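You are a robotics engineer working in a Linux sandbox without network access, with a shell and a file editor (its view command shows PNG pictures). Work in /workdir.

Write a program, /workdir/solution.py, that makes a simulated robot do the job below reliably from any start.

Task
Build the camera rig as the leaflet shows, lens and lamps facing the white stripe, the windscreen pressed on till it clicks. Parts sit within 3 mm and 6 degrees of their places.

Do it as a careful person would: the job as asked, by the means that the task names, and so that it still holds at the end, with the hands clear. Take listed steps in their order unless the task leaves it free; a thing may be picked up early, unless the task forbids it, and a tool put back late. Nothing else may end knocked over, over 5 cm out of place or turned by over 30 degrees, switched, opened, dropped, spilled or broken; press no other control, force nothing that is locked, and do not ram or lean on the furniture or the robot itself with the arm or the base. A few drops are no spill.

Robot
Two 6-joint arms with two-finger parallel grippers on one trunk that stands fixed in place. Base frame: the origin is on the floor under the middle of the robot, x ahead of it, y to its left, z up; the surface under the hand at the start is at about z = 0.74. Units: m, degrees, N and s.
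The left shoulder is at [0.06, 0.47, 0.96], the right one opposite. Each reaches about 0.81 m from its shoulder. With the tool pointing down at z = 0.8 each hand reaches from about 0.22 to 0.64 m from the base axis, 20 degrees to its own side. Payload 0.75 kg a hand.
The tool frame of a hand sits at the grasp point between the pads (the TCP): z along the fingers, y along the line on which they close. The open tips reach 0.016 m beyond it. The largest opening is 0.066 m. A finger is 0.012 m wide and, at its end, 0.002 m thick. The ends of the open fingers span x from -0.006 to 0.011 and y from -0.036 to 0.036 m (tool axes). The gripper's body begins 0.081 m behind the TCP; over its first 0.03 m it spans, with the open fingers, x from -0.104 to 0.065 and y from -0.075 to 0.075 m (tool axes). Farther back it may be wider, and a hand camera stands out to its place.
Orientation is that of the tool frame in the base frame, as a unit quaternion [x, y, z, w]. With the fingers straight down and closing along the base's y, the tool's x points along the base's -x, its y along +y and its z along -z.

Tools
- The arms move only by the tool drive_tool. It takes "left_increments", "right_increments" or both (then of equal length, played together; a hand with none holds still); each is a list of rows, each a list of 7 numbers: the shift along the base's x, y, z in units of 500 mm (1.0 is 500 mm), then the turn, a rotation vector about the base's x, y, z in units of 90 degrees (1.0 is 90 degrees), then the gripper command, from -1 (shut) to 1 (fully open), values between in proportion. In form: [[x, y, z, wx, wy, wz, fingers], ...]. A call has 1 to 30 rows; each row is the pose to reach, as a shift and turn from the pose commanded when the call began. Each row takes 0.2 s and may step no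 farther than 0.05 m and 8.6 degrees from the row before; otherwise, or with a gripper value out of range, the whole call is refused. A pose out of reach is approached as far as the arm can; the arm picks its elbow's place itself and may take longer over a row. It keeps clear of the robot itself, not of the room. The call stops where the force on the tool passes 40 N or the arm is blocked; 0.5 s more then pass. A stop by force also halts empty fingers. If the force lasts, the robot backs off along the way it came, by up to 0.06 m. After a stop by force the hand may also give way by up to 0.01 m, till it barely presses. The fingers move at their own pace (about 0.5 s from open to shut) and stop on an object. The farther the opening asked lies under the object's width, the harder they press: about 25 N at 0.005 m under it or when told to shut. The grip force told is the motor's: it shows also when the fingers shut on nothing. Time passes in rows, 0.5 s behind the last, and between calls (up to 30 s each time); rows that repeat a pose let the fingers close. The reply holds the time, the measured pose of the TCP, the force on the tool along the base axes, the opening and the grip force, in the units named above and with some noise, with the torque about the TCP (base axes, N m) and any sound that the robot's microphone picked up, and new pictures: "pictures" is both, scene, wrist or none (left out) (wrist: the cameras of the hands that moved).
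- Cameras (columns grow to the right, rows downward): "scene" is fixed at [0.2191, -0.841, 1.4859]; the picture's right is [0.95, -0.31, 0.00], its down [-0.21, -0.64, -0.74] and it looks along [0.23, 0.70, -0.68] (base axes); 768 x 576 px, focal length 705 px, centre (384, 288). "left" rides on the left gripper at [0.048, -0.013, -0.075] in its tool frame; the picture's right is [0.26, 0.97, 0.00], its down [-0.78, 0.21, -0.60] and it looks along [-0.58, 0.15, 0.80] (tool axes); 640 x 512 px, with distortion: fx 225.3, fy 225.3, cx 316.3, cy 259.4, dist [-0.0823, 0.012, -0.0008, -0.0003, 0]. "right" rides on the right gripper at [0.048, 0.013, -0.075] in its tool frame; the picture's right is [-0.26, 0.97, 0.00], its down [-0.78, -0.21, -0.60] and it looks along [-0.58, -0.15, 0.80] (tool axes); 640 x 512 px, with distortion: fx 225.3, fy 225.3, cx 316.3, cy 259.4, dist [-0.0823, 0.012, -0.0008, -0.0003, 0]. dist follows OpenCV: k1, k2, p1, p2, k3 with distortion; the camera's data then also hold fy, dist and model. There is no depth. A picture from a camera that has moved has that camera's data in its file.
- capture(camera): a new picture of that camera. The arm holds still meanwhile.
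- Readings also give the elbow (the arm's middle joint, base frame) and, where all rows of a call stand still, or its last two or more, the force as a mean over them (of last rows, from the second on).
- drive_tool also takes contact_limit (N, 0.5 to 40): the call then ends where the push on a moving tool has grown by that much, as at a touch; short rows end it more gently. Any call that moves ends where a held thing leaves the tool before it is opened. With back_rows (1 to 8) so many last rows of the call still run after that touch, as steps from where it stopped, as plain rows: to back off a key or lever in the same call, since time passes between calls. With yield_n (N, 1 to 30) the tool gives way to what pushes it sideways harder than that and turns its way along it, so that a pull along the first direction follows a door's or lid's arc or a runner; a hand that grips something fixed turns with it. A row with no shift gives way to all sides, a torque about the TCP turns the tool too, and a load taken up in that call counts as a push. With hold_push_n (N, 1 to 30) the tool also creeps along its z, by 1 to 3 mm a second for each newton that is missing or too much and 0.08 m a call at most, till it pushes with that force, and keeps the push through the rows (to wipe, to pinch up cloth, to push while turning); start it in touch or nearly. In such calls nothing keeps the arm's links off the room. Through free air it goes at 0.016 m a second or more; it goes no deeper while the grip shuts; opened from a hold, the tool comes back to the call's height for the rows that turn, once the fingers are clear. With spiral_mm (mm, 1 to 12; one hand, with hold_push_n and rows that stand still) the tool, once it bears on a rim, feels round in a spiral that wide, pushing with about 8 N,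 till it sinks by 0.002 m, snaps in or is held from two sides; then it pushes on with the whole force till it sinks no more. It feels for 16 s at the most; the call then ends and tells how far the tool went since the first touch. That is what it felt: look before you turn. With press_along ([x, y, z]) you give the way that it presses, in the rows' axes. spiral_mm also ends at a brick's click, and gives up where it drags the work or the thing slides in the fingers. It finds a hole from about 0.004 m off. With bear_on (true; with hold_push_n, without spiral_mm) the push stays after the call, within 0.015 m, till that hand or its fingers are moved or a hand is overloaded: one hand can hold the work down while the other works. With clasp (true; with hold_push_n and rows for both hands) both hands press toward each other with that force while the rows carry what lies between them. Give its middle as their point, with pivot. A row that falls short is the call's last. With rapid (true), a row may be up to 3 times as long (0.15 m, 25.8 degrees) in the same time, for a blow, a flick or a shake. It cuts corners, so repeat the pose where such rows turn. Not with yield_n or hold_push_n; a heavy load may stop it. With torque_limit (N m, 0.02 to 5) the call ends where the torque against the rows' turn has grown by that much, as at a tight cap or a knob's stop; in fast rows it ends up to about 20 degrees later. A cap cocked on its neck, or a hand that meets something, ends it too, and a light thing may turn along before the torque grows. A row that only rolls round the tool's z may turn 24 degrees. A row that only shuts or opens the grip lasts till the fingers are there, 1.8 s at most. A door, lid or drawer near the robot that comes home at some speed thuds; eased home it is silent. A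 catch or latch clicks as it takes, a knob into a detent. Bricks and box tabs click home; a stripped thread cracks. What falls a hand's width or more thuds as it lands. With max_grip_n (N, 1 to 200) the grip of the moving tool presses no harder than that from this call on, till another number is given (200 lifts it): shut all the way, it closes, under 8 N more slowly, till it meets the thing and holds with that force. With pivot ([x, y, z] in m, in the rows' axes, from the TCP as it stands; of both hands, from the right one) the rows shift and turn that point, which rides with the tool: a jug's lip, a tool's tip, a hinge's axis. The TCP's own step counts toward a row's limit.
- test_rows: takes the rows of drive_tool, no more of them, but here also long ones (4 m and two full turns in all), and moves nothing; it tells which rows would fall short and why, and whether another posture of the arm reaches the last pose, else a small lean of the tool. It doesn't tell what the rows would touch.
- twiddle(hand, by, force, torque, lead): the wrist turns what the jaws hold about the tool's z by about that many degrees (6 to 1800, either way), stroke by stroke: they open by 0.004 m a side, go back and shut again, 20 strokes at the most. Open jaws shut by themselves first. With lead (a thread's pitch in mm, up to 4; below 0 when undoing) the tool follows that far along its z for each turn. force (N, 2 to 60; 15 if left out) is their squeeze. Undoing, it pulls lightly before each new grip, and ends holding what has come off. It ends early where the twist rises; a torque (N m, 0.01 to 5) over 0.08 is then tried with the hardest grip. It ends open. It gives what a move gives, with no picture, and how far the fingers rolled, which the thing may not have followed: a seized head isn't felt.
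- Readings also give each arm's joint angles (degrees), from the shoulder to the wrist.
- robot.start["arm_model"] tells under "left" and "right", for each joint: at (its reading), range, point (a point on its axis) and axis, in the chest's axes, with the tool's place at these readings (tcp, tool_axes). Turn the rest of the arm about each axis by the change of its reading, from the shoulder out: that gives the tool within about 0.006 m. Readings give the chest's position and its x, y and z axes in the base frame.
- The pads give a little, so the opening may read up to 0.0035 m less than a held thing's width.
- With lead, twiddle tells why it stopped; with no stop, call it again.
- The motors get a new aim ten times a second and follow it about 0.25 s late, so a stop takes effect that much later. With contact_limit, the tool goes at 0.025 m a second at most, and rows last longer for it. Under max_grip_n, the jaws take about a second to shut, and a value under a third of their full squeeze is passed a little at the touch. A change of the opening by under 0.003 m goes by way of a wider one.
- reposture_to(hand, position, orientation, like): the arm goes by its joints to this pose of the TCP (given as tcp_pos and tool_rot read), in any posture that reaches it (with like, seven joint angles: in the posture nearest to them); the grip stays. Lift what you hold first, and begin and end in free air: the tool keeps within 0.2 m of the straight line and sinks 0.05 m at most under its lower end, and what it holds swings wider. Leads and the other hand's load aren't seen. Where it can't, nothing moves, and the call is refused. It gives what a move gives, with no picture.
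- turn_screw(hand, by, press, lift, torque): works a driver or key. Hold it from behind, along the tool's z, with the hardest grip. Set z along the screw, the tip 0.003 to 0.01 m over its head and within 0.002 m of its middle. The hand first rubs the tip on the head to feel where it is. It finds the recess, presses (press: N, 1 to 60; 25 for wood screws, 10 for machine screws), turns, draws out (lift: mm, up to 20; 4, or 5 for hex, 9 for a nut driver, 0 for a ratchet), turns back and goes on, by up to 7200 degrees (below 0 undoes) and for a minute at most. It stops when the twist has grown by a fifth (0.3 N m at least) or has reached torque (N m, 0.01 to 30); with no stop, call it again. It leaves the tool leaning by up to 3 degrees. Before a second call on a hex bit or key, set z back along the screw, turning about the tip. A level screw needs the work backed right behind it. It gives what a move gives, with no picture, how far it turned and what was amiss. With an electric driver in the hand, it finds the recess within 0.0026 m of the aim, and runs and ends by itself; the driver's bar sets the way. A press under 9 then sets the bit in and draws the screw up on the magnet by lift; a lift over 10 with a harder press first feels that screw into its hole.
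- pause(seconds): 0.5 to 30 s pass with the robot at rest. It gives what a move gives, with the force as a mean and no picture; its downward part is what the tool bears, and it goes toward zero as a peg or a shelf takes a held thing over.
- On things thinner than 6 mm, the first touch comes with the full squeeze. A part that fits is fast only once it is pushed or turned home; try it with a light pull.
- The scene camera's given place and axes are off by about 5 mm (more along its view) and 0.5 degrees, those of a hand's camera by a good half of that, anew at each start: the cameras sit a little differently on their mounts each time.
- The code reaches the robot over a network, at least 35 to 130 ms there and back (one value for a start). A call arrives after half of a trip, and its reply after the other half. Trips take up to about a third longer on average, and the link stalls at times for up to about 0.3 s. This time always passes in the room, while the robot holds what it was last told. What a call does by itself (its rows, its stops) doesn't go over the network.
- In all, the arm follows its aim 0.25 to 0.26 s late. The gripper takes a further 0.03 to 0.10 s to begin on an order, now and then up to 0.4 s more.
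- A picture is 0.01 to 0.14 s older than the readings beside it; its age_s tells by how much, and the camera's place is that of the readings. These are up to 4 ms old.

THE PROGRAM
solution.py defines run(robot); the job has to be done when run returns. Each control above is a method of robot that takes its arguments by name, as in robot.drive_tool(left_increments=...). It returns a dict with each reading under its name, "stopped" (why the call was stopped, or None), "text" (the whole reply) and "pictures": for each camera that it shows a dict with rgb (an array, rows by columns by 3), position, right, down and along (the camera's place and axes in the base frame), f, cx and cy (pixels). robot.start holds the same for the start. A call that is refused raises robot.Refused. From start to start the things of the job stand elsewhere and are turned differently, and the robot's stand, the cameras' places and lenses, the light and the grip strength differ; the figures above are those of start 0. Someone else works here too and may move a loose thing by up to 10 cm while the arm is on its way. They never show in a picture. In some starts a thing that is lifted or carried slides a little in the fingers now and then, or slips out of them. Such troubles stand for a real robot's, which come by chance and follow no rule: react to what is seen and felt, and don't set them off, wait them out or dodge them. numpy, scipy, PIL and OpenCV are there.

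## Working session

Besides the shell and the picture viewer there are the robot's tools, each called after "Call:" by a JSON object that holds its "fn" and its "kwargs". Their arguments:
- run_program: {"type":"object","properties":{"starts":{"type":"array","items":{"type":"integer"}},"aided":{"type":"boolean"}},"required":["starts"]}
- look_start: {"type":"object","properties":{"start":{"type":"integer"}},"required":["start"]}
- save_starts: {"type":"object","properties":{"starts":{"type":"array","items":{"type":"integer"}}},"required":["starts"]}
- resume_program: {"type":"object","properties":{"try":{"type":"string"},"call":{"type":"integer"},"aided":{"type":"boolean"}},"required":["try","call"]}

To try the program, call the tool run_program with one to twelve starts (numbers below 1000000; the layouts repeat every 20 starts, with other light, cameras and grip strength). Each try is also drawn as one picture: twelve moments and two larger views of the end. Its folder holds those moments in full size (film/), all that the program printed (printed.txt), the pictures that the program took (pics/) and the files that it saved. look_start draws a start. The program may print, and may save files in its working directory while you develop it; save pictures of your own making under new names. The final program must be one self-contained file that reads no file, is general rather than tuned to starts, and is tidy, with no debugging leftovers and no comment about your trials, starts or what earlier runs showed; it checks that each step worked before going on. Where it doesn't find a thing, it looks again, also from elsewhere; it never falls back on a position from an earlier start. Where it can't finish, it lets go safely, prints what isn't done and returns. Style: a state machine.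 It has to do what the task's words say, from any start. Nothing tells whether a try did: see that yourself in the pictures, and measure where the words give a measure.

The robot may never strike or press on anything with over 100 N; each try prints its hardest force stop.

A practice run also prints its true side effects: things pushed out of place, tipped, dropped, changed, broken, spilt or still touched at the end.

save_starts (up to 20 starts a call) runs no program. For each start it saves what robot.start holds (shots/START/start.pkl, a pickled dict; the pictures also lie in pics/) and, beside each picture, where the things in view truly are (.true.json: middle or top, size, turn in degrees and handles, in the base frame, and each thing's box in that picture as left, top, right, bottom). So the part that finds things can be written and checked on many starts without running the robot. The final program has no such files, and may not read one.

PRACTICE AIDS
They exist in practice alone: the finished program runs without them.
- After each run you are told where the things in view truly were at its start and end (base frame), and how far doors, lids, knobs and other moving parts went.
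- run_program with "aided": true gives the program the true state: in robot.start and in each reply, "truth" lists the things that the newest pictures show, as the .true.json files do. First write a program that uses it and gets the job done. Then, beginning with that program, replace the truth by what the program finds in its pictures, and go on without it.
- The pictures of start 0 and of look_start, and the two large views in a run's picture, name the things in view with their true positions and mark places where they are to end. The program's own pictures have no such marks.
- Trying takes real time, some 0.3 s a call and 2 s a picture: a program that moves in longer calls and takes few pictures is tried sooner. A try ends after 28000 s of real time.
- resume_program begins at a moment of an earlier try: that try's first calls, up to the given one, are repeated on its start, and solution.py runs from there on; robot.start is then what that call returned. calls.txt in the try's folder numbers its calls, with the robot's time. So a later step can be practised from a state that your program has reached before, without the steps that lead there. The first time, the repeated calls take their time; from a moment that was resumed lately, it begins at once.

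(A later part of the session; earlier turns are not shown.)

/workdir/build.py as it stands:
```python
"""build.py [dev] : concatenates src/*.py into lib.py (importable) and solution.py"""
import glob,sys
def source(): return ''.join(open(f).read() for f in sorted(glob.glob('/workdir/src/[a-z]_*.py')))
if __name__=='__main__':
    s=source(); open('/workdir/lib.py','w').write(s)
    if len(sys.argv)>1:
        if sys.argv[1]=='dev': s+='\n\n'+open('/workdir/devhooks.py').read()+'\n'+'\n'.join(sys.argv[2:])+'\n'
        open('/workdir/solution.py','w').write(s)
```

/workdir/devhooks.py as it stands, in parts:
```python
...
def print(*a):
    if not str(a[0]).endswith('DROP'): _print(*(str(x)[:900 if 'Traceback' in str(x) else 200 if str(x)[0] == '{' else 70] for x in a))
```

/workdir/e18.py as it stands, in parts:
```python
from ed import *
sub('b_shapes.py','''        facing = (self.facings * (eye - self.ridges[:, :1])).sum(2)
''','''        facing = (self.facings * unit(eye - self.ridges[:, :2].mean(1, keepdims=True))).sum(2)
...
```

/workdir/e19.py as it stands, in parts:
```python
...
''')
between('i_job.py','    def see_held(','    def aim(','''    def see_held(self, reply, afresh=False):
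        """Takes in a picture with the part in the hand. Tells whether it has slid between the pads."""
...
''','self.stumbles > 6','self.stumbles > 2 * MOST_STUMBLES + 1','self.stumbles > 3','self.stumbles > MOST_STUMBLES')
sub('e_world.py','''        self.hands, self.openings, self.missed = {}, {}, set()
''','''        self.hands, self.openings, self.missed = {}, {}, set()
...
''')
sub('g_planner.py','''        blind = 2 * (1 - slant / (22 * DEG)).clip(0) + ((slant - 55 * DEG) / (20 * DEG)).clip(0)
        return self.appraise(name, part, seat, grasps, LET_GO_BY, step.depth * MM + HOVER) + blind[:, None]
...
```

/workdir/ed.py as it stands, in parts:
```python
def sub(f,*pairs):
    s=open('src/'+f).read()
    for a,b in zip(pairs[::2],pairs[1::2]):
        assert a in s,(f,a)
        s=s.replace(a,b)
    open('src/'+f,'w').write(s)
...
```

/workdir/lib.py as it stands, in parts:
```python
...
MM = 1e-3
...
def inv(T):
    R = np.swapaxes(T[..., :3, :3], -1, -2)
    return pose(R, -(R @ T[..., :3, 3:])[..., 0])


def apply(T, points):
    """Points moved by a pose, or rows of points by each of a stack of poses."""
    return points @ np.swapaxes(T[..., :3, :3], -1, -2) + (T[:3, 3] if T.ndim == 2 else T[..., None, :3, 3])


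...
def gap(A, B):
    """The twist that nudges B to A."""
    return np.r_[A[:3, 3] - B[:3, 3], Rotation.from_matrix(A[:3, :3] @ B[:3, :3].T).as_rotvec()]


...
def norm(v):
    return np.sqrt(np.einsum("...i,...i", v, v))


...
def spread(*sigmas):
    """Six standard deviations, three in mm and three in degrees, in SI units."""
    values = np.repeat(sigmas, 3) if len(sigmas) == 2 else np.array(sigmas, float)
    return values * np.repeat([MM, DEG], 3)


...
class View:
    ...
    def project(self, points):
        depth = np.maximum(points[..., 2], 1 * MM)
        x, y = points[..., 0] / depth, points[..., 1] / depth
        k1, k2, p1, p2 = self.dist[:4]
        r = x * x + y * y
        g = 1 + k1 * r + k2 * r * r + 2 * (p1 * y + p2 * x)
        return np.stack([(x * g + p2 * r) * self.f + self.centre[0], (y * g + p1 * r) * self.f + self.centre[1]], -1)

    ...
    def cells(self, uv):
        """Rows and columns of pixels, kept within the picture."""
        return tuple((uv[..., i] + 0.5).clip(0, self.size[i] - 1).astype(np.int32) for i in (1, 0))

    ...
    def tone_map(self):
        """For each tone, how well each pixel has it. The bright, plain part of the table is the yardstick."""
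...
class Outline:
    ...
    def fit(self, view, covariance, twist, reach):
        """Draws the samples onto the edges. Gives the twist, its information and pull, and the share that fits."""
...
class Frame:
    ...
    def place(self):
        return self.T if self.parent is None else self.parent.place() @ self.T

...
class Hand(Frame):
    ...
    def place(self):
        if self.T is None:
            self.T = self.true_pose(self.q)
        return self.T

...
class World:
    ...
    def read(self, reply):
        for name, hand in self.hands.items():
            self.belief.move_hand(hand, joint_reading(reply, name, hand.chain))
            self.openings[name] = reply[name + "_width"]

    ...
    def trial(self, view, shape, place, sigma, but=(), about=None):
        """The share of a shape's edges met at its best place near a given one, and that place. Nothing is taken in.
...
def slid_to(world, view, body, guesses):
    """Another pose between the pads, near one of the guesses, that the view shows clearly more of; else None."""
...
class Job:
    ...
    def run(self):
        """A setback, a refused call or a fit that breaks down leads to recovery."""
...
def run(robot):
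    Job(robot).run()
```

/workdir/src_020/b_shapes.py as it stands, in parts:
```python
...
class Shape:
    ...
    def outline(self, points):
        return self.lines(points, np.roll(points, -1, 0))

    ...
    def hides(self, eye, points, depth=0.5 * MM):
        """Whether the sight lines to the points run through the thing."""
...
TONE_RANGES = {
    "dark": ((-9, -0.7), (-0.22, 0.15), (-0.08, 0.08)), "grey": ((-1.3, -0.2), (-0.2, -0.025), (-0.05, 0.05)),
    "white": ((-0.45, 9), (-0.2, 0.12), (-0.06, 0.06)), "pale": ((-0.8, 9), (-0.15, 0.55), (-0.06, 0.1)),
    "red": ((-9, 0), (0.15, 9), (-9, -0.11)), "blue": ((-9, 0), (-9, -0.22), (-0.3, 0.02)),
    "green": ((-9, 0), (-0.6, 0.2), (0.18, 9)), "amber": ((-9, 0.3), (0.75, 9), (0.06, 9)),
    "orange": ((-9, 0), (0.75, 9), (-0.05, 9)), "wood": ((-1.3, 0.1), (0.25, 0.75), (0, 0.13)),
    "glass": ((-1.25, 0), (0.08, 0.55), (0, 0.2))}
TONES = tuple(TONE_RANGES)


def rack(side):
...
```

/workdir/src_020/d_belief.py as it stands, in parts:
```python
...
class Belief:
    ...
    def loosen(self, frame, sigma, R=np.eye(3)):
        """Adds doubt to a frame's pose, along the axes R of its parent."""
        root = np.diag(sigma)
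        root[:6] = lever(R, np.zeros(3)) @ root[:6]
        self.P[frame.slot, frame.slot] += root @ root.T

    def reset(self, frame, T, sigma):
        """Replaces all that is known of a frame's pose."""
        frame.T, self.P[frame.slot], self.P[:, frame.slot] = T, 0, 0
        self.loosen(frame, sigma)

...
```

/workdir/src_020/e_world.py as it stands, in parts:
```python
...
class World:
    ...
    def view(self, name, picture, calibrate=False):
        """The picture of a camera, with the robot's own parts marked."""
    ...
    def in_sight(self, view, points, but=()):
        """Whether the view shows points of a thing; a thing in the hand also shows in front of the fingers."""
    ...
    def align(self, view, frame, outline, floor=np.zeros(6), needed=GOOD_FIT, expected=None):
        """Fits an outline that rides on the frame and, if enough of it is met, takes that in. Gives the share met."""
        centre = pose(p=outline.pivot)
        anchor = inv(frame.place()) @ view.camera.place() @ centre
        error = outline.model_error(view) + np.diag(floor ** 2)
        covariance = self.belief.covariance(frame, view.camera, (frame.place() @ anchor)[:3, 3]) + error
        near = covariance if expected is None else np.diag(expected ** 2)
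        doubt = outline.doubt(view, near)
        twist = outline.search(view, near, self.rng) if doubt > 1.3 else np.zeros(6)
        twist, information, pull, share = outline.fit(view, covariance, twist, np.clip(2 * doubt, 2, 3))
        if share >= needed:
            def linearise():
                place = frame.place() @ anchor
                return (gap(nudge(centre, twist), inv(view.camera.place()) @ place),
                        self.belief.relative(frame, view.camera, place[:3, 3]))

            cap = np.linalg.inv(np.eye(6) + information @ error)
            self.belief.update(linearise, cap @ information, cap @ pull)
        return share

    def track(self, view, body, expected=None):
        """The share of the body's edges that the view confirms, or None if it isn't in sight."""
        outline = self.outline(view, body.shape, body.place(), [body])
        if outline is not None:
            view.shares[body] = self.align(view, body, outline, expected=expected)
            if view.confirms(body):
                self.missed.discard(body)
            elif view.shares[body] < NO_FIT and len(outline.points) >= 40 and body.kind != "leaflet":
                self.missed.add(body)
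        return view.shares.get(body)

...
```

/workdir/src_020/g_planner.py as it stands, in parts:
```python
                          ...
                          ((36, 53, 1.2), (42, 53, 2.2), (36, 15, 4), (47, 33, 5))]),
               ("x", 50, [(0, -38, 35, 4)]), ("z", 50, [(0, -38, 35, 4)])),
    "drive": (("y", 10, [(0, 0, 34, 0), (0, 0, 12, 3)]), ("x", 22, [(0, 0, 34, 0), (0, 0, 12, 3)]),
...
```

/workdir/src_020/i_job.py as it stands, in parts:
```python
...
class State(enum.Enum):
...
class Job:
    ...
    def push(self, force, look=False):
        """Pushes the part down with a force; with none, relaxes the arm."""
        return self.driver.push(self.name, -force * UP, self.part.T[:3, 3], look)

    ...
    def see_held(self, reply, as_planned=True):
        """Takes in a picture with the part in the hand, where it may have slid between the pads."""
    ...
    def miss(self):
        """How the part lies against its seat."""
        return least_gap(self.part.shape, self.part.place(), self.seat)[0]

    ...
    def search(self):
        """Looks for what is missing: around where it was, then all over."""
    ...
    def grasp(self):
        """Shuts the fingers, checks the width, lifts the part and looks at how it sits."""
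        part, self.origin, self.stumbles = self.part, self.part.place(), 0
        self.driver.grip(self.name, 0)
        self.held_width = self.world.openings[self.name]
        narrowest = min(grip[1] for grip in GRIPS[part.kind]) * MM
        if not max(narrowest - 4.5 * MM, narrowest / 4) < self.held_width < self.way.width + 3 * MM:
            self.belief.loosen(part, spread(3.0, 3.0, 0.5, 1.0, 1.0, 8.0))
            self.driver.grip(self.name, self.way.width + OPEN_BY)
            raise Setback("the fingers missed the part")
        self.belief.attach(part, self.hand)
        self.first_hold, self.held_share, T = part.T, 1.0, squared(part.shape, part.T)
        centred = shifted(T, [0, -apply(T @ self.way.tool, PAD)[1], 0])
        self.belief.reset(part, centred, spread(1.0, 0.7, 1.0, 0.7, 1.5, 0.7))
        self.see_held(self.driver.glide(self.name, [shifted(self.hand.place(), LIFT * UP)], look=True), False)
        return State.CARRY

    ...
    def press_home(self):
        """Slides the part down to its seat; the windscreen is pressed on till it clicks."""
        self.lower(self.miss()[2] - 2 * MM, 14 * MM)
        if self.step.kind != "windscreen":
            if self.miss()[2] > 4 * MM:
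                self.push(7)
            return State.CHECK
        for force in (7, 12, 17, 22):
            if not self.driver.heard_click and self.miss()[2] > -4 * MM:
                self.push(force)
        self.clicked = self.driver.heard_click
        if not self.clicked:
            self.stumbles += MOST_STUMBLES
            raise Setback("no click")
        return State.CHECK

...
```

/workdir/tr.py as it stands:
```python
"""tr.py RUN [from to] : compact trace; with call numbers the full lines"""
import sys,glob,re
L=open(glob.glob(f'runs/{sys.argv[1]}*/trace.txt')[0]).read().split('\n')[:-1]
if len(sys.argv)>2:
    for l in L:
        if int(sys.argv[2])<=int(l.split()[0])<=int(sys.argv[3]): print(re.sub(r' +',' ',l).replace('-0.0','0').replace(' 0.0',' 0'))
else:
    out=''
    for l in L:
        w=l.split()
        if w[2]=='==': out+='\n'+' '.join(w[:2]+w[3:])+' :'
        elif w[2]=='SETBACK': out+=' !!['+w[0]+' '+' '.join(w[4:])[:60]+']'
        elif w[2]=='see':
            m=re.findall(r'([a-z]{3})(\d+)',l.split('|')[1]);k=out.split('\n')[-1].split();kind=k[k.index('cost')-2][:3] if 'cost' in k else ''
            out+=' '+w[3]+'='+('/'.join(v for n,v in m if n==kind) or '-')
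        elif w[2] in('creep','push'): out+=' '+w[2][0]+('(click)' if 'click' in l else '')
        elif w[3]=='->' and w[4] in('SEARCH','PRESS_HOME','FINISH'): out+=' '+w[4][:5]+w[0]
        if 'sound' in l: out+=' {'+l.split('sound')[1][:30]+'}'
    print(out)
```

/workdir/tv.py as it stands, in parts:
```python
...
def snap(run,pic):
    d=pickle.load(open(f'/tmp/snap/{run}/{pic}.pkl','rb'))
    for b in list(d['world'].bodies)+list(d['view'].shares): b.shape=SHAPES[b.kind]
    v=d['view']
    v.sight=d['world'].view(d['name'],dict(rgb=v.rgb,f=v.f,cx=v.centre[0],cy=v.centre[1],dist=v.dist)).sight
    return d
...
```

View /workdir/v/a.png

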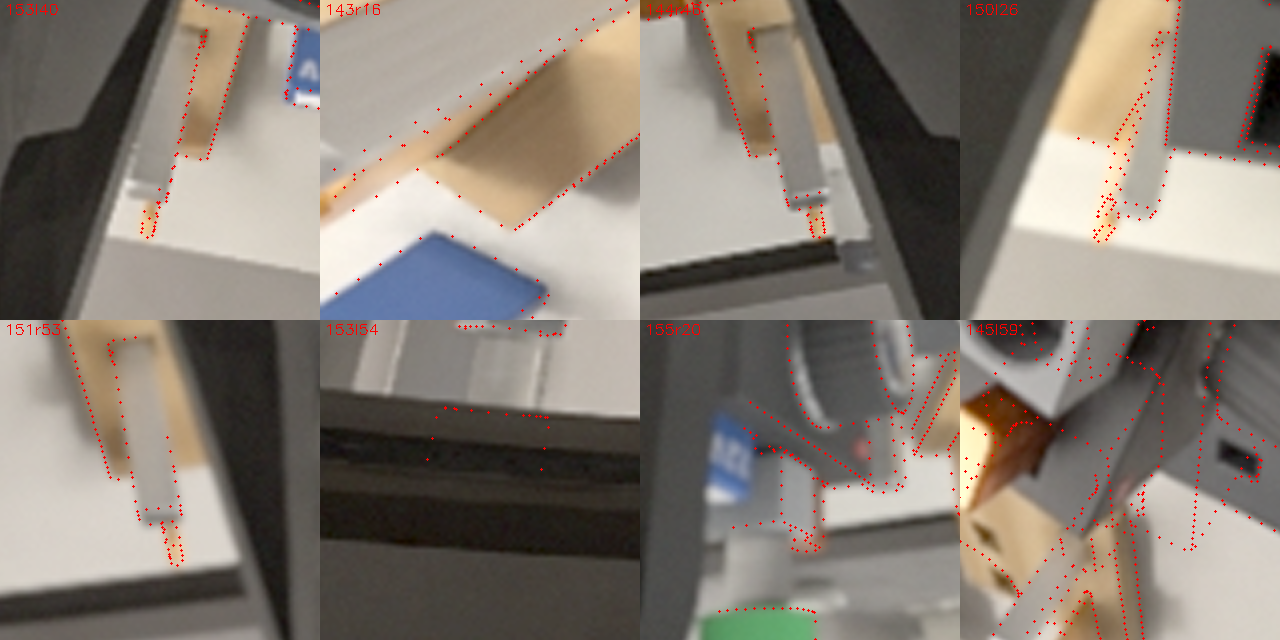

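```bash
cd /workdir && cat > x3.py <<'E'
import glob,re,collections,numpy as np
hi=[];lat=[];wd=collections.defaultdict(list)
for f in sorted(glob.glob('runs/01[789]_*/trace.txt')+glob.glob('runs/02*/trace.txt')):
    L=open(f).read().split('\n')[:-1];kind=None;last=None;run=f.split('/')[1]
    for i,l in enumerate(L):
        w=l.split()
        if w[2]=='==': kind=w[w.index('cost')-2];wid=float(w[-1])
        if 'miss' in w and w[2]!='SETBACK': last=[float(x) for x in w[w.index('miss')+1:w.index('miss')+7]]
        if w[2:5]==['insert','->','PRESS_HOME']: lat.append((np.hypot(*last[:2]),run,w[0],kind))
        if w[2:5]==['press_home','->','CHECK']: hi.append((last[2],run,w[0],kind))
        if w[2]=='grip' and L[i-1].split()[2:5]==['approach','->','GRASP']: wd[kind].append((round(float(w[w.index('w')+1])-wid,1),run[4:],w[0]))
print(len(hi),sorted(hi)[::-1][:14]);print(sorted(lat)[::-1][:12])
for k,v in wd.items(): v.sort();print(k,len(v),v[:2],np.median([x[0] for x in v]),v[-3:])
E
python x3.py | sed 's/np.float64//g' | cut -c1-1100; cat src/h_arms.py
```

```text
531 [(30.4, '020_start161', '360', 'filter'), (10.5, '019_start145', '323', 'battery'), (3.5, '020_start161', '274', 'lamp'), (3.4, '020_start176', '198', 'lamp'), (3.4, '018_start133', '21', 'riser'), (3.3, '018_start122', '87', 'pole'), (3.3, '017_start116', '248', 'lamp'), (3.1, '019_start143', '286', 'filter'), (3.1, '017_start119', '66', 'camera'), (3.0, '019_start153', '27', 'riser'), (2.8, '020_start146', '325', 'filter'), (2.5, '019_start148', '114', 'battery'), (2.4, '018_start121', '121', 'pole'), (2.4, '017_start104', '239', 'lamp')]
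[((7.125307010929424), '020_start161', '356', 'filter'), ((6.4), '019_start153', '309', 'filter'), ((5.531726674375733), '019_start150', '304', 'battery'), ((5.408326913195984), '020_start167', '178', 'windscreen'), ((4.919349550499538), '017_start116', '280', 'battery'), ((4.825971404805461), '020_start176', '194', 'lamp'), ((4.652956049652737), '020_start172', '261', 'filter'), ((4.6097722286464435), '020_start163', '280', 'battery'), ((4.522167621838006), '019_start145', '153', 'windscreen'), ((4.382921400162226), '018_start130', '155', 'lamp'), ((4.368065933568311), '020_start179', '272', 'battery'), ((4.332435804486893), '017_start104', '311', 'battery')]
riser 47 [(-0.9, 'start109', '12'), (-0.9, 'start124', '12')] -0.7 [(-0.5, 'start161', '11'), (-0.4, 'start157', '11'), (-0.4, 'start179', '24')]
remote 36 [(-7.7, 'start148', '11'), (-4.6, 'start128', '11')] -1.1 [(-0.8, 'start145', '37'), (-0.8, 'start145', '44'), (-0.7, 'start178', '35')]
camera 60 [(-1.5, 'start133', '46'), (-0.7, 'start155', '41')] -0.3 [(3.5, 'start133', '28'), (3.6, 'start127', '59'), (3.7, 'start124', '35')]
drive 36 [(-1.4, 'start142', '85'), (-1.4, 'start146', '74')] -1.1 [(-0.9, 'start161', '102'), (-0.7, 'start179', '90'), (-0.6, 'start116', '93')]
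battery 104 [(-1.3, 'start112', '270'), (-1.3, 'start143', '247')] -1.1 [(-0.7, 'start146', '261'), (-0.7, 'start179', '127'), (-0.4, 'start145', '352')]
holder 31 [(-1.4, 'start112', '102'), (-1.4, 'start172', '95')] -1.0 [(-0.7, 'start155', '103'), (-0.4, 'start148', '122'), (-0.3, 'start179', '146')]
microphone 30 [(-2.0, 'start160', '135'), (-1.8, 'start149', '109')] -1.55 [(-1.3, 'start150', '161'), (-1.3, 'start151', '129'), (-1.2, 'start145', '399')]
windscreen 33 [(-2.3, 'start119', '153'), (-2.2, 'start109', '220')] -1.4 [(-0.9, 'start145', '222'), (-0.9, 'start150', '11'), (-0.7, 'start161', '170')]
pole 87 [(-1.5, 'start122', '77'), (-1.4, 'start137', '56')] -1.0 [(-0.6, 'start114', '149'), (-0.6, 'start145', '181'), (-0.5, 'start130', '96')]
lamp 144 [(-9.3, 'start150', '23'), (-7.9, 'start130', '24')] -0.7 [(-0.1, 'start179', '231'), (0.3, 'start135', '155'), (0.4, 'start104', '246')]
filter 58 [(-1.4, 'start104', '339'), (-1.4, 'start109', '356')] -1.1 [(-0.8, 'start179', '329'), (-0.7, 'start179', '310'), (2.2, 'start161', '378')]


# ---------------------------------------------------------------- moving the arms

FRICTION = np.array([0.17, 0.33, 0.36, 0.15, 0.2, 0.12]) * DEG        # by how much each joint trails its command
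LOAD_FRICTION = np.array([0, 0.06, 0, 0, 0, 0]) * DEG                 # and by how much more per N m
STIFFNESS = np.array([43.0, 280.0, 227.0, 12.0, 38.0, 10.0])          # N m per radian
SAG, SAG_AT_REST = np.array([[0, 0.19, 0, 0, 0, 0], [0, 0.4, -0.25, 0, 0, 0]]) * DEG     # per N m, and without load
TURNING_ERROR, RUNNING_ERROR = 0.12 * DEG, 0.025 * DEG              # of a joint that turns round, or goes on
OVERRUN = np.array([10, 2.5, 10, 10, 4, 3]) * DEG                   # how far a move may leave the planned ranges
ROWS_PER_CALL = 20


class Setback(Exception):
    """A step didn't go as planned."""


def eased(chain, path):
    """The path with its last row drawn out, so that the joints don't swing past their aim."""
    twist = gap(*chain.forward(path[-2:]))
    length = norm(twist[:3]) + 0.2 * norm(twist[3:])
    shares = [0.6, 0.88] if length > 20 * MM else [0.75] if length > 7 * MM else []
    return np.r_[path[:-1], path[-2] + np.outer(shares + [1], path[-1] - path[-2])]


class Arm:
    """Turns paths of joint readings into commands that make up for the joints' friction and load."""

    def __init__(self, name, hand):
        self.name, self.hand, self.opening = name, hand, FULL_OPENING
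        self.lead = np.zeros(6)     # commanded less read joint angles
        self.play = np.zeros(6)     # the part of the lead that friction takes up

    @property
    def command(self):
        return self.hand.q + self.lead

    def friction(self, q):
        return FRICTION + LOAD_FRICTION * np.abs(self.hand.chain.weight_torque(q))

    def along(self, path, exact=True):
        """Commands for a path; on an exact path a joint that turns round first takes up its play."""
        q, load, commands = self.hand.q, self.lead - self.play, [self.command]
        for target in path:
            play = np.where(np.abs(target - q) > 0.01 * DEG, np.sign(target - q) * self.friction(target), self.play)
            if exact and np.abs(play - self.play).max() > 0.6 * DEG:
                commands.append(q + load + play)
            commands.append(target + load + play)
            q, self.play = target, play
        return eased(self.hand.chain, resample(self.hand.chain, commands, 0.9))[1:]

    def readings(self, tools):
        path = self.hand.reading_for(np.asarray(tools))
        if not ((path > JOINT_LOW - OVERRUN) & (path < JOINT_HIGH + OVERRUN)).all():
            raise Setback("out of reach")
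        return path

    def line(self, goals, pace):
        """Joint readings along straight lines through poses of the tool, `pace` apart."""
        start, tools = self.hand.place(), []
        for goal in goals:
            twist = gap(goal, start)
            count = int(np.ceil(max(norm(twist[:3]) / pace, norm(twist[3:]) / (6 * DEG), 1)))
            tools += [nudge(start, twist * k / count) for k in range(1, count + 1)]
            start = goal
        return self.readings(tools)

    def fine_step(self, goal, point, ahead, sigma):
        """Readings that bring the tool near the goal most surely, judged at a point that rides with the tool.

        Joints that would have to turn round, now or for the way ahead, stay put where the others can do without.
        """
        chain, q = self.hand.chain, self.hand.q
        wanted, further = self.readings([goal, shifted(goal, 6 * MM * ahead)]) - q
        further -= wanted
        A = chain.jacobian(q, apply(chain.forward(q), point))
        A[:3] -= np.outer(ahead, ahead) @ A[:3] * (1 - sigma[0] / sigma[2])
        A /= np.r_[[sigma[0]] * 3, sigma[3:]][:, None]
        options = []
        for free in map(np.array, itertools.product((False, True), repeat=6)):
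            step = np.zeros(6)
            step[free] = np.linalg.lstsq(A[:, free], A @ wanted, rcond=None)[0]
            now = free * np.where(step * self.play > 0, RUNNING_ERROR, TURNING_ERROR)
            later = (np.where(free, step, self.play) * further < 0) * np.minimum(np.abs(further), TURNING_ERROR)
            options.append((norm(A @ (step - wanted)) ** 2 + (A ** 2).sum(0) @ (now ** 2 + later ** 2), step))
        return q + min(options, key=lambda option: option[0])[1]

    def pushing(self, force, point):
        """The lead with which the tool pushes with a force at a point that rides with it."""
        chain, q = self.hand.chain, self.hand.q
        bend = chain.jacobian(q, apply(chain.forward(q), point))[:3].T @ force / STIFFNESS
        return bend + np.tanh(bend / self.friction(q)) * self.friction(q)

    def rows(self, commands):
        """The rows of a drive, raised by what the shoulder sags under the arm's weight."""
        chain, q = self.hand.chain, np.r_[[self.command], commands]
        start, *tools = chain.forward(q - SAG * chain.weight_torque(q) + SAG_AT_REST)
        units, grip = np.repeat([0.5, np.pi / 2], 3), 2 * self.opening / FULL_OPENING - 1
        return [[*(gap(T, start) / units).tolist(), float(grip)] for T in tools]


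class Driver:
    """Plays commands on the robot and keeps the world's readings up to date."""

    def __init__(self, robot, world):
        self.robot, self.world = robot, world
        self.arms = {name: Arm(name, hand) for name, hand in world.hands.items()}
        self.heard_click = False

    def play(self, commands, look=False, **options):
        """Plays the commands of one arm or both; for a picture they rest a moment longer."""
        count = max(map(len, commands.values())) + look
        for first in range(0, count, ROWS_PER_CALL):
            numbers = np.arange(first, min(first + ROWS_PER_CALL, count))
            chunk = {self.arms[name]: path[numbers.clip(0, len(path) - 1)] for name, path in commands.items()}
            reply = self.robot.drive_tool(pictures="wrist" if look and numbers[-1] == count - 1 else "none", **options,
                                          **{arm.name + "_increments": arm.rows(path) for arm, path in chunk.items()})
            self.world.read(reply)
            self.heard_click |= any(word in str(reply.get("heard")) for word in ("snap", "click"))
            for arm, path in chunk.items():
                arm.lead = path[-1] - arm.hand.q
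                if reply["stopped"]:
                    arm.lead, arm.play = np.zeros((2, 6))
            if reply["stopped"]:
                raise Setback(reply["stopped"])
        return reply

    def travel(self, paths, look=False, exact=False):
        """Moves through free air, after which the lead is all friction."""
        reply = self.play({name: self.arms[name].along(path, exact) for name, path in paths.items()}, look)
        for name in paths:
            self.arms[name].lead = self.arms[name].play.copy()
        return reply

    def glide(self, name, goals, look=False, pace=15 * MM):
        """Moves along straight lines that end in free air."""
        return self.travel({name: self.arms[name].line(goals, pace)}, look, exact=True)

    def slide(self, name, goals):
        """Moves slowly along straight lines that end in touch."""
        arm = self.arms[name]
        return self.play({name: arm.along(arm.line(goals, 8 * MM))})

    def creep(self, name, goal, point, ahead, sigma, look=False):
        arm = self.arms[name]
        before, target = arm.hand.q, arm.fine_step(goal, point, ahead, sigma)
        reply = self.play({name: arm.along([target])}, look)
        stuck = (arm.hand.q - before) * (target - before) < 0.3 * (target - before) ** 2
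        arm.play -= stuck * np.sign(arm.play) * 0.08 * DEG
        return reply

    def push(self, name, force, point, look=False):
        """Pushes with a force, or relaxes the arm if that is zero."""
        arm = self.arms[name]
        lead, friction = arm.pushing(force, point), arm.friction(arm.hand.q)
        arm.play = lead.clip(-friction, friction)
        return self.play({name: resample(arm.hand.chain, [arm.command, arm.hand.q + lead], 0.25)[1:]}, look)

    def grip(self, name, opening, look=False):
        arm = self.arms[name]
        arm.opening = min(opening, FULL_OPENING)
        return self.play({name: np.array([arm.command] * 2)}, look)
```

```bash
cd /workdir && cat > e20.py <<'E'
from ed import *
sub('e_world.py','''        twist = outline.search(view, near, self.rng) if doubt > 1.3 else np.zeros(6)
        twist, information, pull, share = outline.fit(view, covariance, twist, np.clip(2 * doubt, 2, 3))
''','''        starts = [np.zeros(6)] + ([outline.search(view, near, self.rng)] if doubt > 1.3 else [])
        twist, information, pull, share = max(
            (outline.fit(view, covariance, start, np.clip(2 * doubt, 2, 3)) for start in starts),
            key=lambda fit: fit[3] - 0.006 * fit[0] @ np.linalg.solve(covariance, fit[0]))
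''','''    def track(self, view, body, expected=None):
''','''    def colourless(self, view, body):
        """Whether a brightly coloured thing is near and in plain sight, yet the view shows none of its colour."""
        shape, T = body.shape, inv(view.camera.place()) @ body.place()
        some = np.flatnonzero(np.isin(shape.tones, BRIGHT_TONES) & ~shape.hides(inv(T)[:3, 3], shape.spots, 1.2 * MM))
        if len(some) < 5 or norm(T[:3, 3]) > 0.36:
            return False
        some = some[self.in_sight(view, apply(body.place(), shape.spots[some]), [body])]
        if len(some) < 5:
            return False
        tone = cv2.dilate(view.tone_map()[shape.tones[some[0]]], np.ones((5, 5)))
        return tone[view.cells(view.project(apply(T, shape.spots[some])))].mean() < 0.08 * 255

    def track(self, view, body, expected=None):
''','''            view.shares[body] = self.align(view, body, outline, expected=expected)
''','''            view.shares[body] = self.align(view, body, outline, expected=expected) * (not self.colourless(view, body))
''')
sub('b_shapes.py','''TONES = tuple(TONE_RANGES)
''','''TONES = tuple(TONE_RANGES)
BRIGHT_TONES = [TONES.index(tone) for tone in ("red", "blue", "green", "amber", "orange")]
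''')
sub('g_planner.py','''("x", 50, [(0, -38, 35, 4)]), ("z", 50, [(0, -38, 35, 4)])),''','''("x", 53.5, [(0, -38, 35, 4)]), ("z", 53.5, [(0, -38, 35, 4)])),''')
sub('i_job.py','''< self.way.width + 3 * MM:''','''< self.way.width + 1.5 * MM:''',
'''                self.push(7)
            return State.CHECK
''','''                self.push(7)
            if self.miss()[2] > 6 * MM:
                self.see_held(self.push(0, look=True))
            return State.CHECK
''')
E
python e20.py; python build.py; cat smoke.py; grep -n "camera" runs/018_start12[47]/trace.txt runs/018_start133/trace.txt | grep == | cut -c1-140; grep -n -A8 "lamp.*w 5[0-9]$" runs/01[89]*/trace.txt | grep grip | cut -c1-140 | head
```

```text
"""smoke.py RUN lastcall : replays a run's replies into the current solution.py, only to catch exceptions"""
import sys,os,glob
from rp import *
m=module('/workdir/solution.py');R=Replay(glob.glob(f'runs/{sys.argv[1]}*')[0],int(sys.argv[2]))
for e in R.L:
    for p in e.get('reply',{}).get('pictures',{}).values(): p['file']='/workdir/'+p['file'] if p['file'] else None
os.makedirs('/tmp/smoke',exist_ok=True);os.chdir('/tmp/smoke')
try: m.run(R)
except End: pass
print(''.join(open('trace.txt').readlines()[-3:]))
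runs/018_start124/trace.txt:40:25 79 == camera camera right cost 1.4 seats lean 0>0 w 42
runs/018_start124/trace.txt:48:28 92 == camera camera right cost 1.4 seats lean 0>1 w 42
runs/018_start124/trace.txt:63:37 115 == camera camera right cost 1.4 seats lean 0>1 w 42
runs/018_start124/trace.txt:85:47 139 == camera camera right cost 15.5 stop lean 48>40 w 42
runs/018_start124/trace.txt:92:50 155 == camera camera right cost 1.4 seats lean 0>1 w 42
runs/018_start127/trace.txt:84:54 159 == camera camera left cost 1.5 seats lean 10>10 w 42
runs/018_start127/trace.txt:97:61 173 == camera camera left cost 1.5 seats lean 10>11 w 42
runs/018_start127/trace.txt:147:87 298 == camera camera left cost 8.6 seats lean 40>51 w 42
runs/018_start127/trace.txt:165:97 359 == camera camera right cost 4.7 seats lean 57>59 w 42
runs/018_start133/trace.txt:39:24 77 == camera camera left cost 1.7 seats lean 10>10 w 42
runs/018_start133/trace.txt:51:30 91 == camera camera left cost 1.7 seats lean 10>10 w 42
runs/018_start133/trace.txt:74:41 117 == camera camera right cost 11.7 stop lean 40>50 w 50
runs/018_start133/trace.txt:96:54 156 == camera camera left cost 1.7 seats lean 10>10 w 42
runs/018_start121/trace.txt-307-171 409   grip 2 tool 1.1 -1.0 0.3 0.1 0.1 -0.3 | F -2.5 0.2 0.0 w 55.6
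runs/018_start122/trace.txt-246-130 350   grip 2 tool -1.2 1.5 0.4 -0.3 -0.4 0.1 | F -0.9 -0.3 0.8 w 55.3
runs/018_start126/trace.txt-247-134 328   grip 2 tool -0.4 0.1 -0.6 0.5 -0.1 -0.1 | F -2.8 1.3 -0.1 w 55.3
runs/018_start126/trace.txt-269-144 354   grip 2 tool 0.8 -0.7 0.7 0.2 -0.0 0.1 | F -5.0 2.5 1.5 w 55.1
runs/018_start126/trace.txt-291-156 384   grip 2 tool -1.4 -1.2 0.5 0.2 -0.3 -0.2 | F -3.3 -3.5 1.9 w 55.6
runs/018_start128/trace.txt-327-186 431   grip 2 tool -1.2 -0.4 1.1 -0.1 -0.2 -0.2 | F -7.2 -3.5 2.3 w 55.4
runs/018_start131/trace.txt-403-230 728   grip 2 tool 0.2 -0.5 -0.4 -0.1 -0.5 0.3 | F -0.5 -1.3 4.3 w 55.4
runs/018_start131/trace.txt-457-255 840   grip 2 tool 0.5 0.6 0.6 -0.0 0.1 -0.0 | F -1.4 -2.7 0.0 w 55.5
runs/018_start135/trace.txt-248-136 323   grip 2 tool -0.7 1.8 2.0 -0.3 -0.5 0.1 | F -1.4 0.5 4.7 w 55.5
runs/018_start137/trace.txt-280-138 394   grip 2 tool 2.2 -0.7 -0.4 0.0 0.5 0.3 | F -1.1 0.6 0.9 w 55.1
```

```bash
cd /workdir && python tr.py 018_start133 24 36 | cut -c1-130; python tr.py 018_start124 33 38 | cut -c1-130;  python tr.py 018_start127 57 62 | cut -c1-130; grep -h -A9 "== camera camera.*w 50" runs/01*/trace.txt | grep " grip" | cut -c1-120
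```

```text
24 77 travel 5 seat 0 0 2.5 0 0 0 | F 6.1 -5.9 -0.7 w 46.5
24 77 see l12 seat 0.6 -0.2 -0.1 0.3 0.6 -0.3 | bas80 ris77
24 77 check -> CHOOSE
24 77 == camera camera left cost 1.7 seats lean 10>10 w 42
25 82 travel 16 tool -0.3 -1.3 -56.5 -0.4 -0.5 0.2 | F 2.5 -7.0 -2.3 w 56.3
25 82 see l13 tool 0.4 -0.7 -56.4 -0.6 -0.4 0.1 | ris75 cam75
26 85 travel 6 tool -0.9 0.2 -14.0 -0.1 0.2 -0.4 | F -0.1 -1.0 2.6 w 56.3
26 85 see l14 tool -1.1 0.1 -14.0 -0.1 0.2 -0.5 | cam77 ris73
27 86 creep 2 tool -1.6 0.4 -0.3 -0.2 -0.6 0 | F -0.6 -0.6 2.2 w 56.3
27 86 approach -> GRASP
28 88 grip 2 tool -0.9 1.7 0.1 -0.6 -0.5 -0.1 | F -0.8 0.5 6.3 w 45.5
29 89 grip 2 tool -0.6 1.6 0.6 -0.5 -0.5 0.2 | F -0.3 1.2 1.4 w 55.7
29 89 SETBACK grasp the fingers missed the part
30 91 travel 5 tool 2.0 0.8 -53.1 -0.6 -0.5 0.3 | F 0.9 -0.6 -2.6 w 55.7
30 91 recover -> CHOOSE
30 91 == camera camera left cost 1.7 seats lean 10>10 w 42
31 92 travel 2 tool -1.3 -0.1 -54.5 0 0.2 -0.2 | F 1.7 -1.1 -1.9 w 55.7
31 92 see l15 tool -0.6 -2.1 -54.4 -0.6 0.2 -1.5 | ris76 cam73
32 95 travel 7 tool 0 -0.7 -14.8 0.3 -0.1 0.2 | F -0.2 -0.2 1.4 w 55.7
32 95 see l16 tool -0.2 -0.7 -14.8 0.5 -0.1 0.2 | cam76 ris76
33 96 creep 2 tool 0.8 1.3 1.7 0 -0.1 -0.1 | F -0.6 0.8 1.8 w 55.7
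34 98 creep 2 tool -0.9 -0.9 0.6 0.2 -0.2 -0.1 | F -1.1 3.3 1.1 w 55.7
34 98 approach -> GRASP
35 99 grip 2 tool -1.0 -1.3 0.2 0.1 -0.2 -0.2 | F -2.4 5.1 -0.2 w 41.7
36 101 travel 6 inhand 1.2 0 -0.1 0 0.2 0 | F -0.1 -1.2 -6.7 w 41.7
36 101 see l17 inhand 0.2 -0.3 -0.2 0.2 0.5 0.3 | cam77
36 101 grasp -> CARRY
33 110 creep 1 tool 1.0 1.7 0.7 -0.4 0.1 0 | F -1.1 -0.8 1.2 w 55.4
34 111 creep 1 tool -2.0 0 0.7 0.2 -0.7 0 | F 0.2 -1.1 1.3 w 55.4
34 111 approach -> GRASP
35 112 grip 2 tool -2.0 -0.1 0.8 0.2 -0.8 -0.2 | F -0.6 -0.1 6.8 w 45.7
36 114 grip 2 tool -2.0 -0.3 1.2 0.2 -1.0 -0.4 | F 1.2 0.5 1.2 w 55.6
36 114 SETBACK grasp the fingers missed the part
37 115 travel 5 tool -1.7 -2.5 -56.7 0.7 -1.0 -0.2 | F -0.4 0.2 -2.9 w 55.6
37 115 recover -> CHOOSE
37 115 == camera camera right cost 1.4 seats lean 0>1 w 42
38 117 travel 3 tool -0.3 -0.9 -54.9 -0.1 0 0.1 | F 0.1 0 1.7 w 55.6
38 117 see r16 tool 0.2 1.3 -54.7 -0.1 0 1.2 | ris83 cam74
57 168 creep 2 tool -2.6 -1.1 -1.5 0 -0.1 0.3 | F -0.9 -0.1 1.5 w 56.5
58 168 creep 1 tool -1.3 0.1 1.2 -0.3 0.2 0 | F -0.6 1.6 1.7 w 56.5
58 168 approach -> GRASP
59 170 grip 2 tool -0.9 -0.1 1.7 -0.2 0.3 0 | F -2.1 1.2 0.3 w 45.6
60 171 grip 2 tool -0.5 -0.3 1.4 -0.1 0.4 0 | F -2.8 1.5 0.7 w 55.6
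60 171 SETBACK grasp the fingers missed the part
61 173 travel 6 tool 3.3 1.8 -55.1 -0.3 0.7 -0.3 | F 0.5 -0.1 -3.1 w 55.6
61 173 recover -> CHOOSE
61 173 == camera camera left cost 1.5 seats lean 10>11 w 42
62 174 travel 2 tool -1.4 -1.1 -53.0 0.1 0.1 0.1 | F -1.8 2.3 0.6 w 55.6
62 174 see l20 tool -1.3 -2.8 -53.0 0.1 0.1 -0.7 | ris81 cam72
46 137   grip 2 tool -0.0 0.8 1.4 -0.3 0.2 -0.4 | F -0.2 2.1 2.8 w 48.5
```

```bash
cd /workdir && export OMP_NUM_THREADS=1 OPENBLAS_NUM_THREADS=1; sed -i 's/("x", 53.5, \[(0, -38, 35, 4)\]), ("z", 53.5, /("x", 50, [(0, -38, 35, 4)]), ("z", 50, /' src/g_planner.py; cat src/d_belief.py | sed -n 1,175p; cat > x4.py <<'E'
from tv import *
import sys
run=sys.argv[1];T0=snap(run,sys.argv[2])['part'].T
for n in sys.argv[3:]:
  for seed in range(3):
    d=snap(run,n);W,v,b=d['world'],d['view'],d['part'];W.rng=np.random.default_rng(seed)
    W.belief.reset(b,T0,spread(.5,.5));W.belief.loosen(b,spread(1.5,0.2,1.5,0.5,3.0,0.5))
    s0=W.trial(v,b.shape,b.place(),spread(.1,.1),[b])[0]
    s=W.track(v,b);T=slid_to(W,v,b,[T0,T0])
    print(n,'%.2f %.2f'%(s0,s),(gap(b.T,T0)*U).round(1),None if T is None else (gap(T,T0)*U).round(1))
E
python x4.py 020_start161 l73 l74 l75 l76 l77 l78 l79
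```

```text
# ---------------------------------------------------------------- what is believed, and how surely

class Frame:
    """A pose relative to a parent frame, or to the base frame, with six error states in the filter."""

    def __init__(self, T, parent=None):
        self.T, self.parent, self.slot = T, parent, None

    def place(self):
        return self.T if self.parent is None else self.parent.place() @ self.T

    def own_lever(self):
        return lever(np.eye(3) if self.parent is None else self.parent.place()[:3, :3], self.place()[:3, 3])

    def jacobian(self, states):
        """Twist about the base frame's origin per error state."""
        J = np.zeros((6, states)) if self.parent is None else self.parent.jacobian(states)
        J[:, self.slot] = self.own_lever()
        return J

    def correct(self, error):
        self.T = nudge(self.T, error)

    def rides_on(self, frame):
        return self.parent is not None and (self.parent is frame or self.parent.rides_on(frame))


class Body(Frame):
    """A thing in the room."""

    def __init__(self, kind, T, parent=None):
        super().__init__(T, parent)
        self.kind, self.shape = kind, SHAPES[kind]

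    def middle(self):
        return apply(self.place(), self.shape.centre)


class Hand(Frame):
    """Where a hand truly is for a reading: the arm's foot, the joints' zeros, gains and sag, and some play."""

    PLAY = spread(0.8, 0.3)
    SIGMA = np.r_[PLAY, spread(2.0, 0.5), np.array([0.8, 1.0, 1.2, 2.0, 2.5, 2.0]) * DEG,
                  np.array([0, 0.1, 0.2, 0.8, 1.0, 0.5]) * DEG, np.full(6, 0.004)]
    MID_POSTURE = np.array([45, 15, 85, 0, 75, 0]) * DEG

    def __init__(self, chain, q):
        super().__init__(None)
        self.chain, self.q, self.errors = chain, q, np.zeros(len(self.SIGMA))

    def joint_error(self, q):
        zero, sag, gain = self.errors[12:].reshape(3, 6)
        return zero + sag * self.chain.weight_torque(q) + gain * (q - self.MID_POSTURE)

    def foot(self):
        shoulder = pose(p=self.chain.shoulder)
        return nudge(shoulder, self.errors[6:12]) @ inv(shoulder)

    def true_pose(self, q):
        return nudge(self.foot() @ self.chain.forward(q + self.joint_error(q)), self.errors[:6])

    def reading_for(self, T):
        """The joint readings at which the hand is truly at T; NaN where that is out of reach."""
        q = self.chain.inverse(inv(self.foot()) @ nudge(T, -self.errors[:6]))
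        return q - self.joint_error(q - self.errors[12:18])

    def place(self):
        if self.T is None:
            self.T = self.true_pose(self.q)
        return self.T

    def jacobian(self, states):
        at_tcp = lever(np.eye(3), self.place()[:3, 3])
        J = np.zeros((6, states))
        joints = at_tcp @ self.chain.jacobian(self.q)
        J[:, self.slot] = np.c_[at_tcp, lever(np.eye(3), self.chain.shoulder), joints,
                                joints * self.chain.weight_torque(self.q), joints * (self.q - self.MID_POSTURE)]
        return J

    def correct(self, error):
        self.errors, self.T = self.errors + error, None


class Belief:
    """The filter over all frames."""

    def __init__(self):
        self.frames, self.P = [], np.zeros((0, 0))

    def add(self, frame, sigma):
        frame.slot = slice(len(self.P), len(self.P) + len(sigma))
        self.frames.append(frame)
        self.P = np.pad(self.P, (0, len(sigma)))
        self.loosen(frame, sigma)
        return frame

    def remove(self, frame):
        self.P = np.delete(np.delete(self.P, frame.slot, 0), frame.slot, 1)
        self.frames.remove(frame)
        start = 0
        for other in self.frames:
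            other.slot = slice(start, start + other.slot.stop - other.slot.start)
            start = other.slot.stop

    def loosen(self, frame, sigma, R=np.eye(3)):
        """Adds doubt to a frame's pose, along the axes R of its parent."""
        root = np.diag(sigma)
        root[:6] = lever(R, np.zeros(3)) @ root[:6]
        self.P[frame.slot, frame.slot] += root @ root.T

    def reset(self, frame, T, sigma):
        """Replaces all that is known of a frame's pose."""
        frame.T, self.P[frame.slot], self.P[:, frame.slot] = T, 0, 0
        self.loosen(frame, sigma)

    def attach(self, frame, parent):
        """Lets the frame ride on another from now on, where it is."""
        J, place = frame.jacobian(len(self.P)), frame.place()
        frame.parent, frame.T = parent, place
        if parent is not None:
            J, frame.T = J - parent.jacobian(len(self.P)), inv(parent.place()) @ place
        rows = np.linalg.solve(frame.own_lever(), J)
        self.P[frame.slot] = rows @ self.P
        self.P[:, frame.slot] = self.P @ rows.T

    def snapshot(self, frame):
        """A frame that stays where the given one is now."""
        copy = self.add(Frame(np.eye(4), frame), np.zeros(6))
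        self.attach(copy, None)
        return copy

    def move_hand(self, hand, q):
        """New readings: the play is the more renewed, the farther the joints have gone."""
        kept = np.exp(-norm(q - hand.q) / 0.6)
        play = slice(hand.slot.start, hand.slot.start + 6)
        self.P[play] *= kept
        self.P[:, play] *= kept
        self.P[play, play] += np.diag(Hand.PLAY ** 2) * (1 - kept ** 2)
        hand.errors[:6] *= kept
        hand.q, hand.T = q, None

    def relative(self, frame, other, point):
        """Twist of a frame against another per error state, about a point and in the other's axes."""
        J = frame.jacobian(len(self.P)) - other.jacobian(len(self.P))
        return np.linalg.solve(lever(other.place()[:3, :3], point), J)

    def covariance(self, frame, other, point):
        A = self.relative(frame, other, point)
        return A @ self.P @ A.T

    def update(self, linearise, information, pull=np.zeros(6)):
        """Takes in a measured twist; linearise() gives what is left of it, and its Jacobian."""
        applied = np.zeros(len(self.P))
        for _ in range(4):
            residual, A = linearise()
            K = self.P @ A.T
            blend = np.linalg.inv(np.eye(6) + information @ A @ K)
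            step = K @ blend @ (pull + information @ (residual + A @ applied)) - applied
            for frame in self.frames:
                if step[frame.slot].any():
                    frame.correct(step[frame.slot])
            applied += step
            if norm((A @ step)[3:]) < 1 * DEG:
                break
        self.P -= K @ blend @ information @ K.T
        self.P = (self.P + self.P.T) / 2

    def pin(self, frame, T, sigma, R=np.eye(3)):
        """Takes in that a frame's pose is T within sigma, along the axes R of its parent."""
        A = np.zeros((6, len(self.P)))
        A[:, frame.slot] = np.eye(6)
        root = lever(R, np.zeros(3)) / sigma
        self.update(lambda: (gap(T, frame.T), A), root @ root.T)
l74 0.68 0.69 [-0.2  0.1  0.5 -0.  -0.   0.1] None
l74 0.66 0.69 [-0.2  0.   0.5 -0.  -0.   0.1] None
l74 0.68 0.69 [-0.2  0.1  0.5 -0.  -0.   0.1] None
l75 0.66 0.67 [ 0.  -0.1 -0.3 -0.  -0.1 -0.3] None
l75 0.66 0.66 [ 0.1 -0.1 -0.4 -0.  -0.  -0.3] None
l75 0.66 0.67 [ 0.  -0.1 -0.4 -0.  -0.1 -0.4] None
l76 0.71 0.71 [ 0.1 -0.   0.  -0.1  0.1 -0. ] None
l76 0.71 0.71 [ 0.1 -0.   0.  -0.1  0.1 -0. ] None
l76 0.71 0.72 [ 0.1 -0.   0.  -0.1  0.  -0.1] None
l77 0.68 0.71 [-0.3  0.1  0.7 -0.1 -0.1  0.2] None
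l77 0.67 0.70 [-0.2  0.   0.4 -0.1 -0.1  0.2] None
l77 0.67 0.70 [-0.2  0.   0.4 -0.1 -0.1  0.2] None
l78 0.69 0.71 [ 0.  -0.  -0.1 -0.1 -0.  -0. ] None
l78 0.69 0.71 [ 0.  -0.  -0.1 -0.1 -0.  -0. ] None
l78 0.69 0.71 [ 0.  -0.  -0.1 -0.1 -0.  -0.1] None
l79 0.68 0.71 [ 0.  -0.  -0.1 -0.1 -0.   0. ] None
l79 0.69 0.71 [ 0.  -0.  -0.1 -0.1 -0.   0. ] None
l79 0.68 0.71 [ 0.  -0.  -0.1 -0.1 -0.   0. ] None
```

```bash
cd /workdir && export OMP_NUM_THREADS=1 OPENBLAS_NUM_THREADS=1; python build.py dev "MAX_CLOCK=1700" && timeout 500 python smoke.py 020_start161 40 2>&1 | tail -5 | cut -c1-200
```

```text
clock 120 calls 41 real 84 cpu 69 mem 312 {'remote': 1}
38 115 carry -> SET_DOWN
39 119   slide 8 inhand 0.2 0.0 -0.1 -0.0 0.1 0.0 | F -0.5 -0.1 3.7 w 27.1
40 120   push 3 inhand 0.2 0.0 -0.1 -0.0 0.1 0.0 | F -0.3 -0.6 2.9 w 27.1
```

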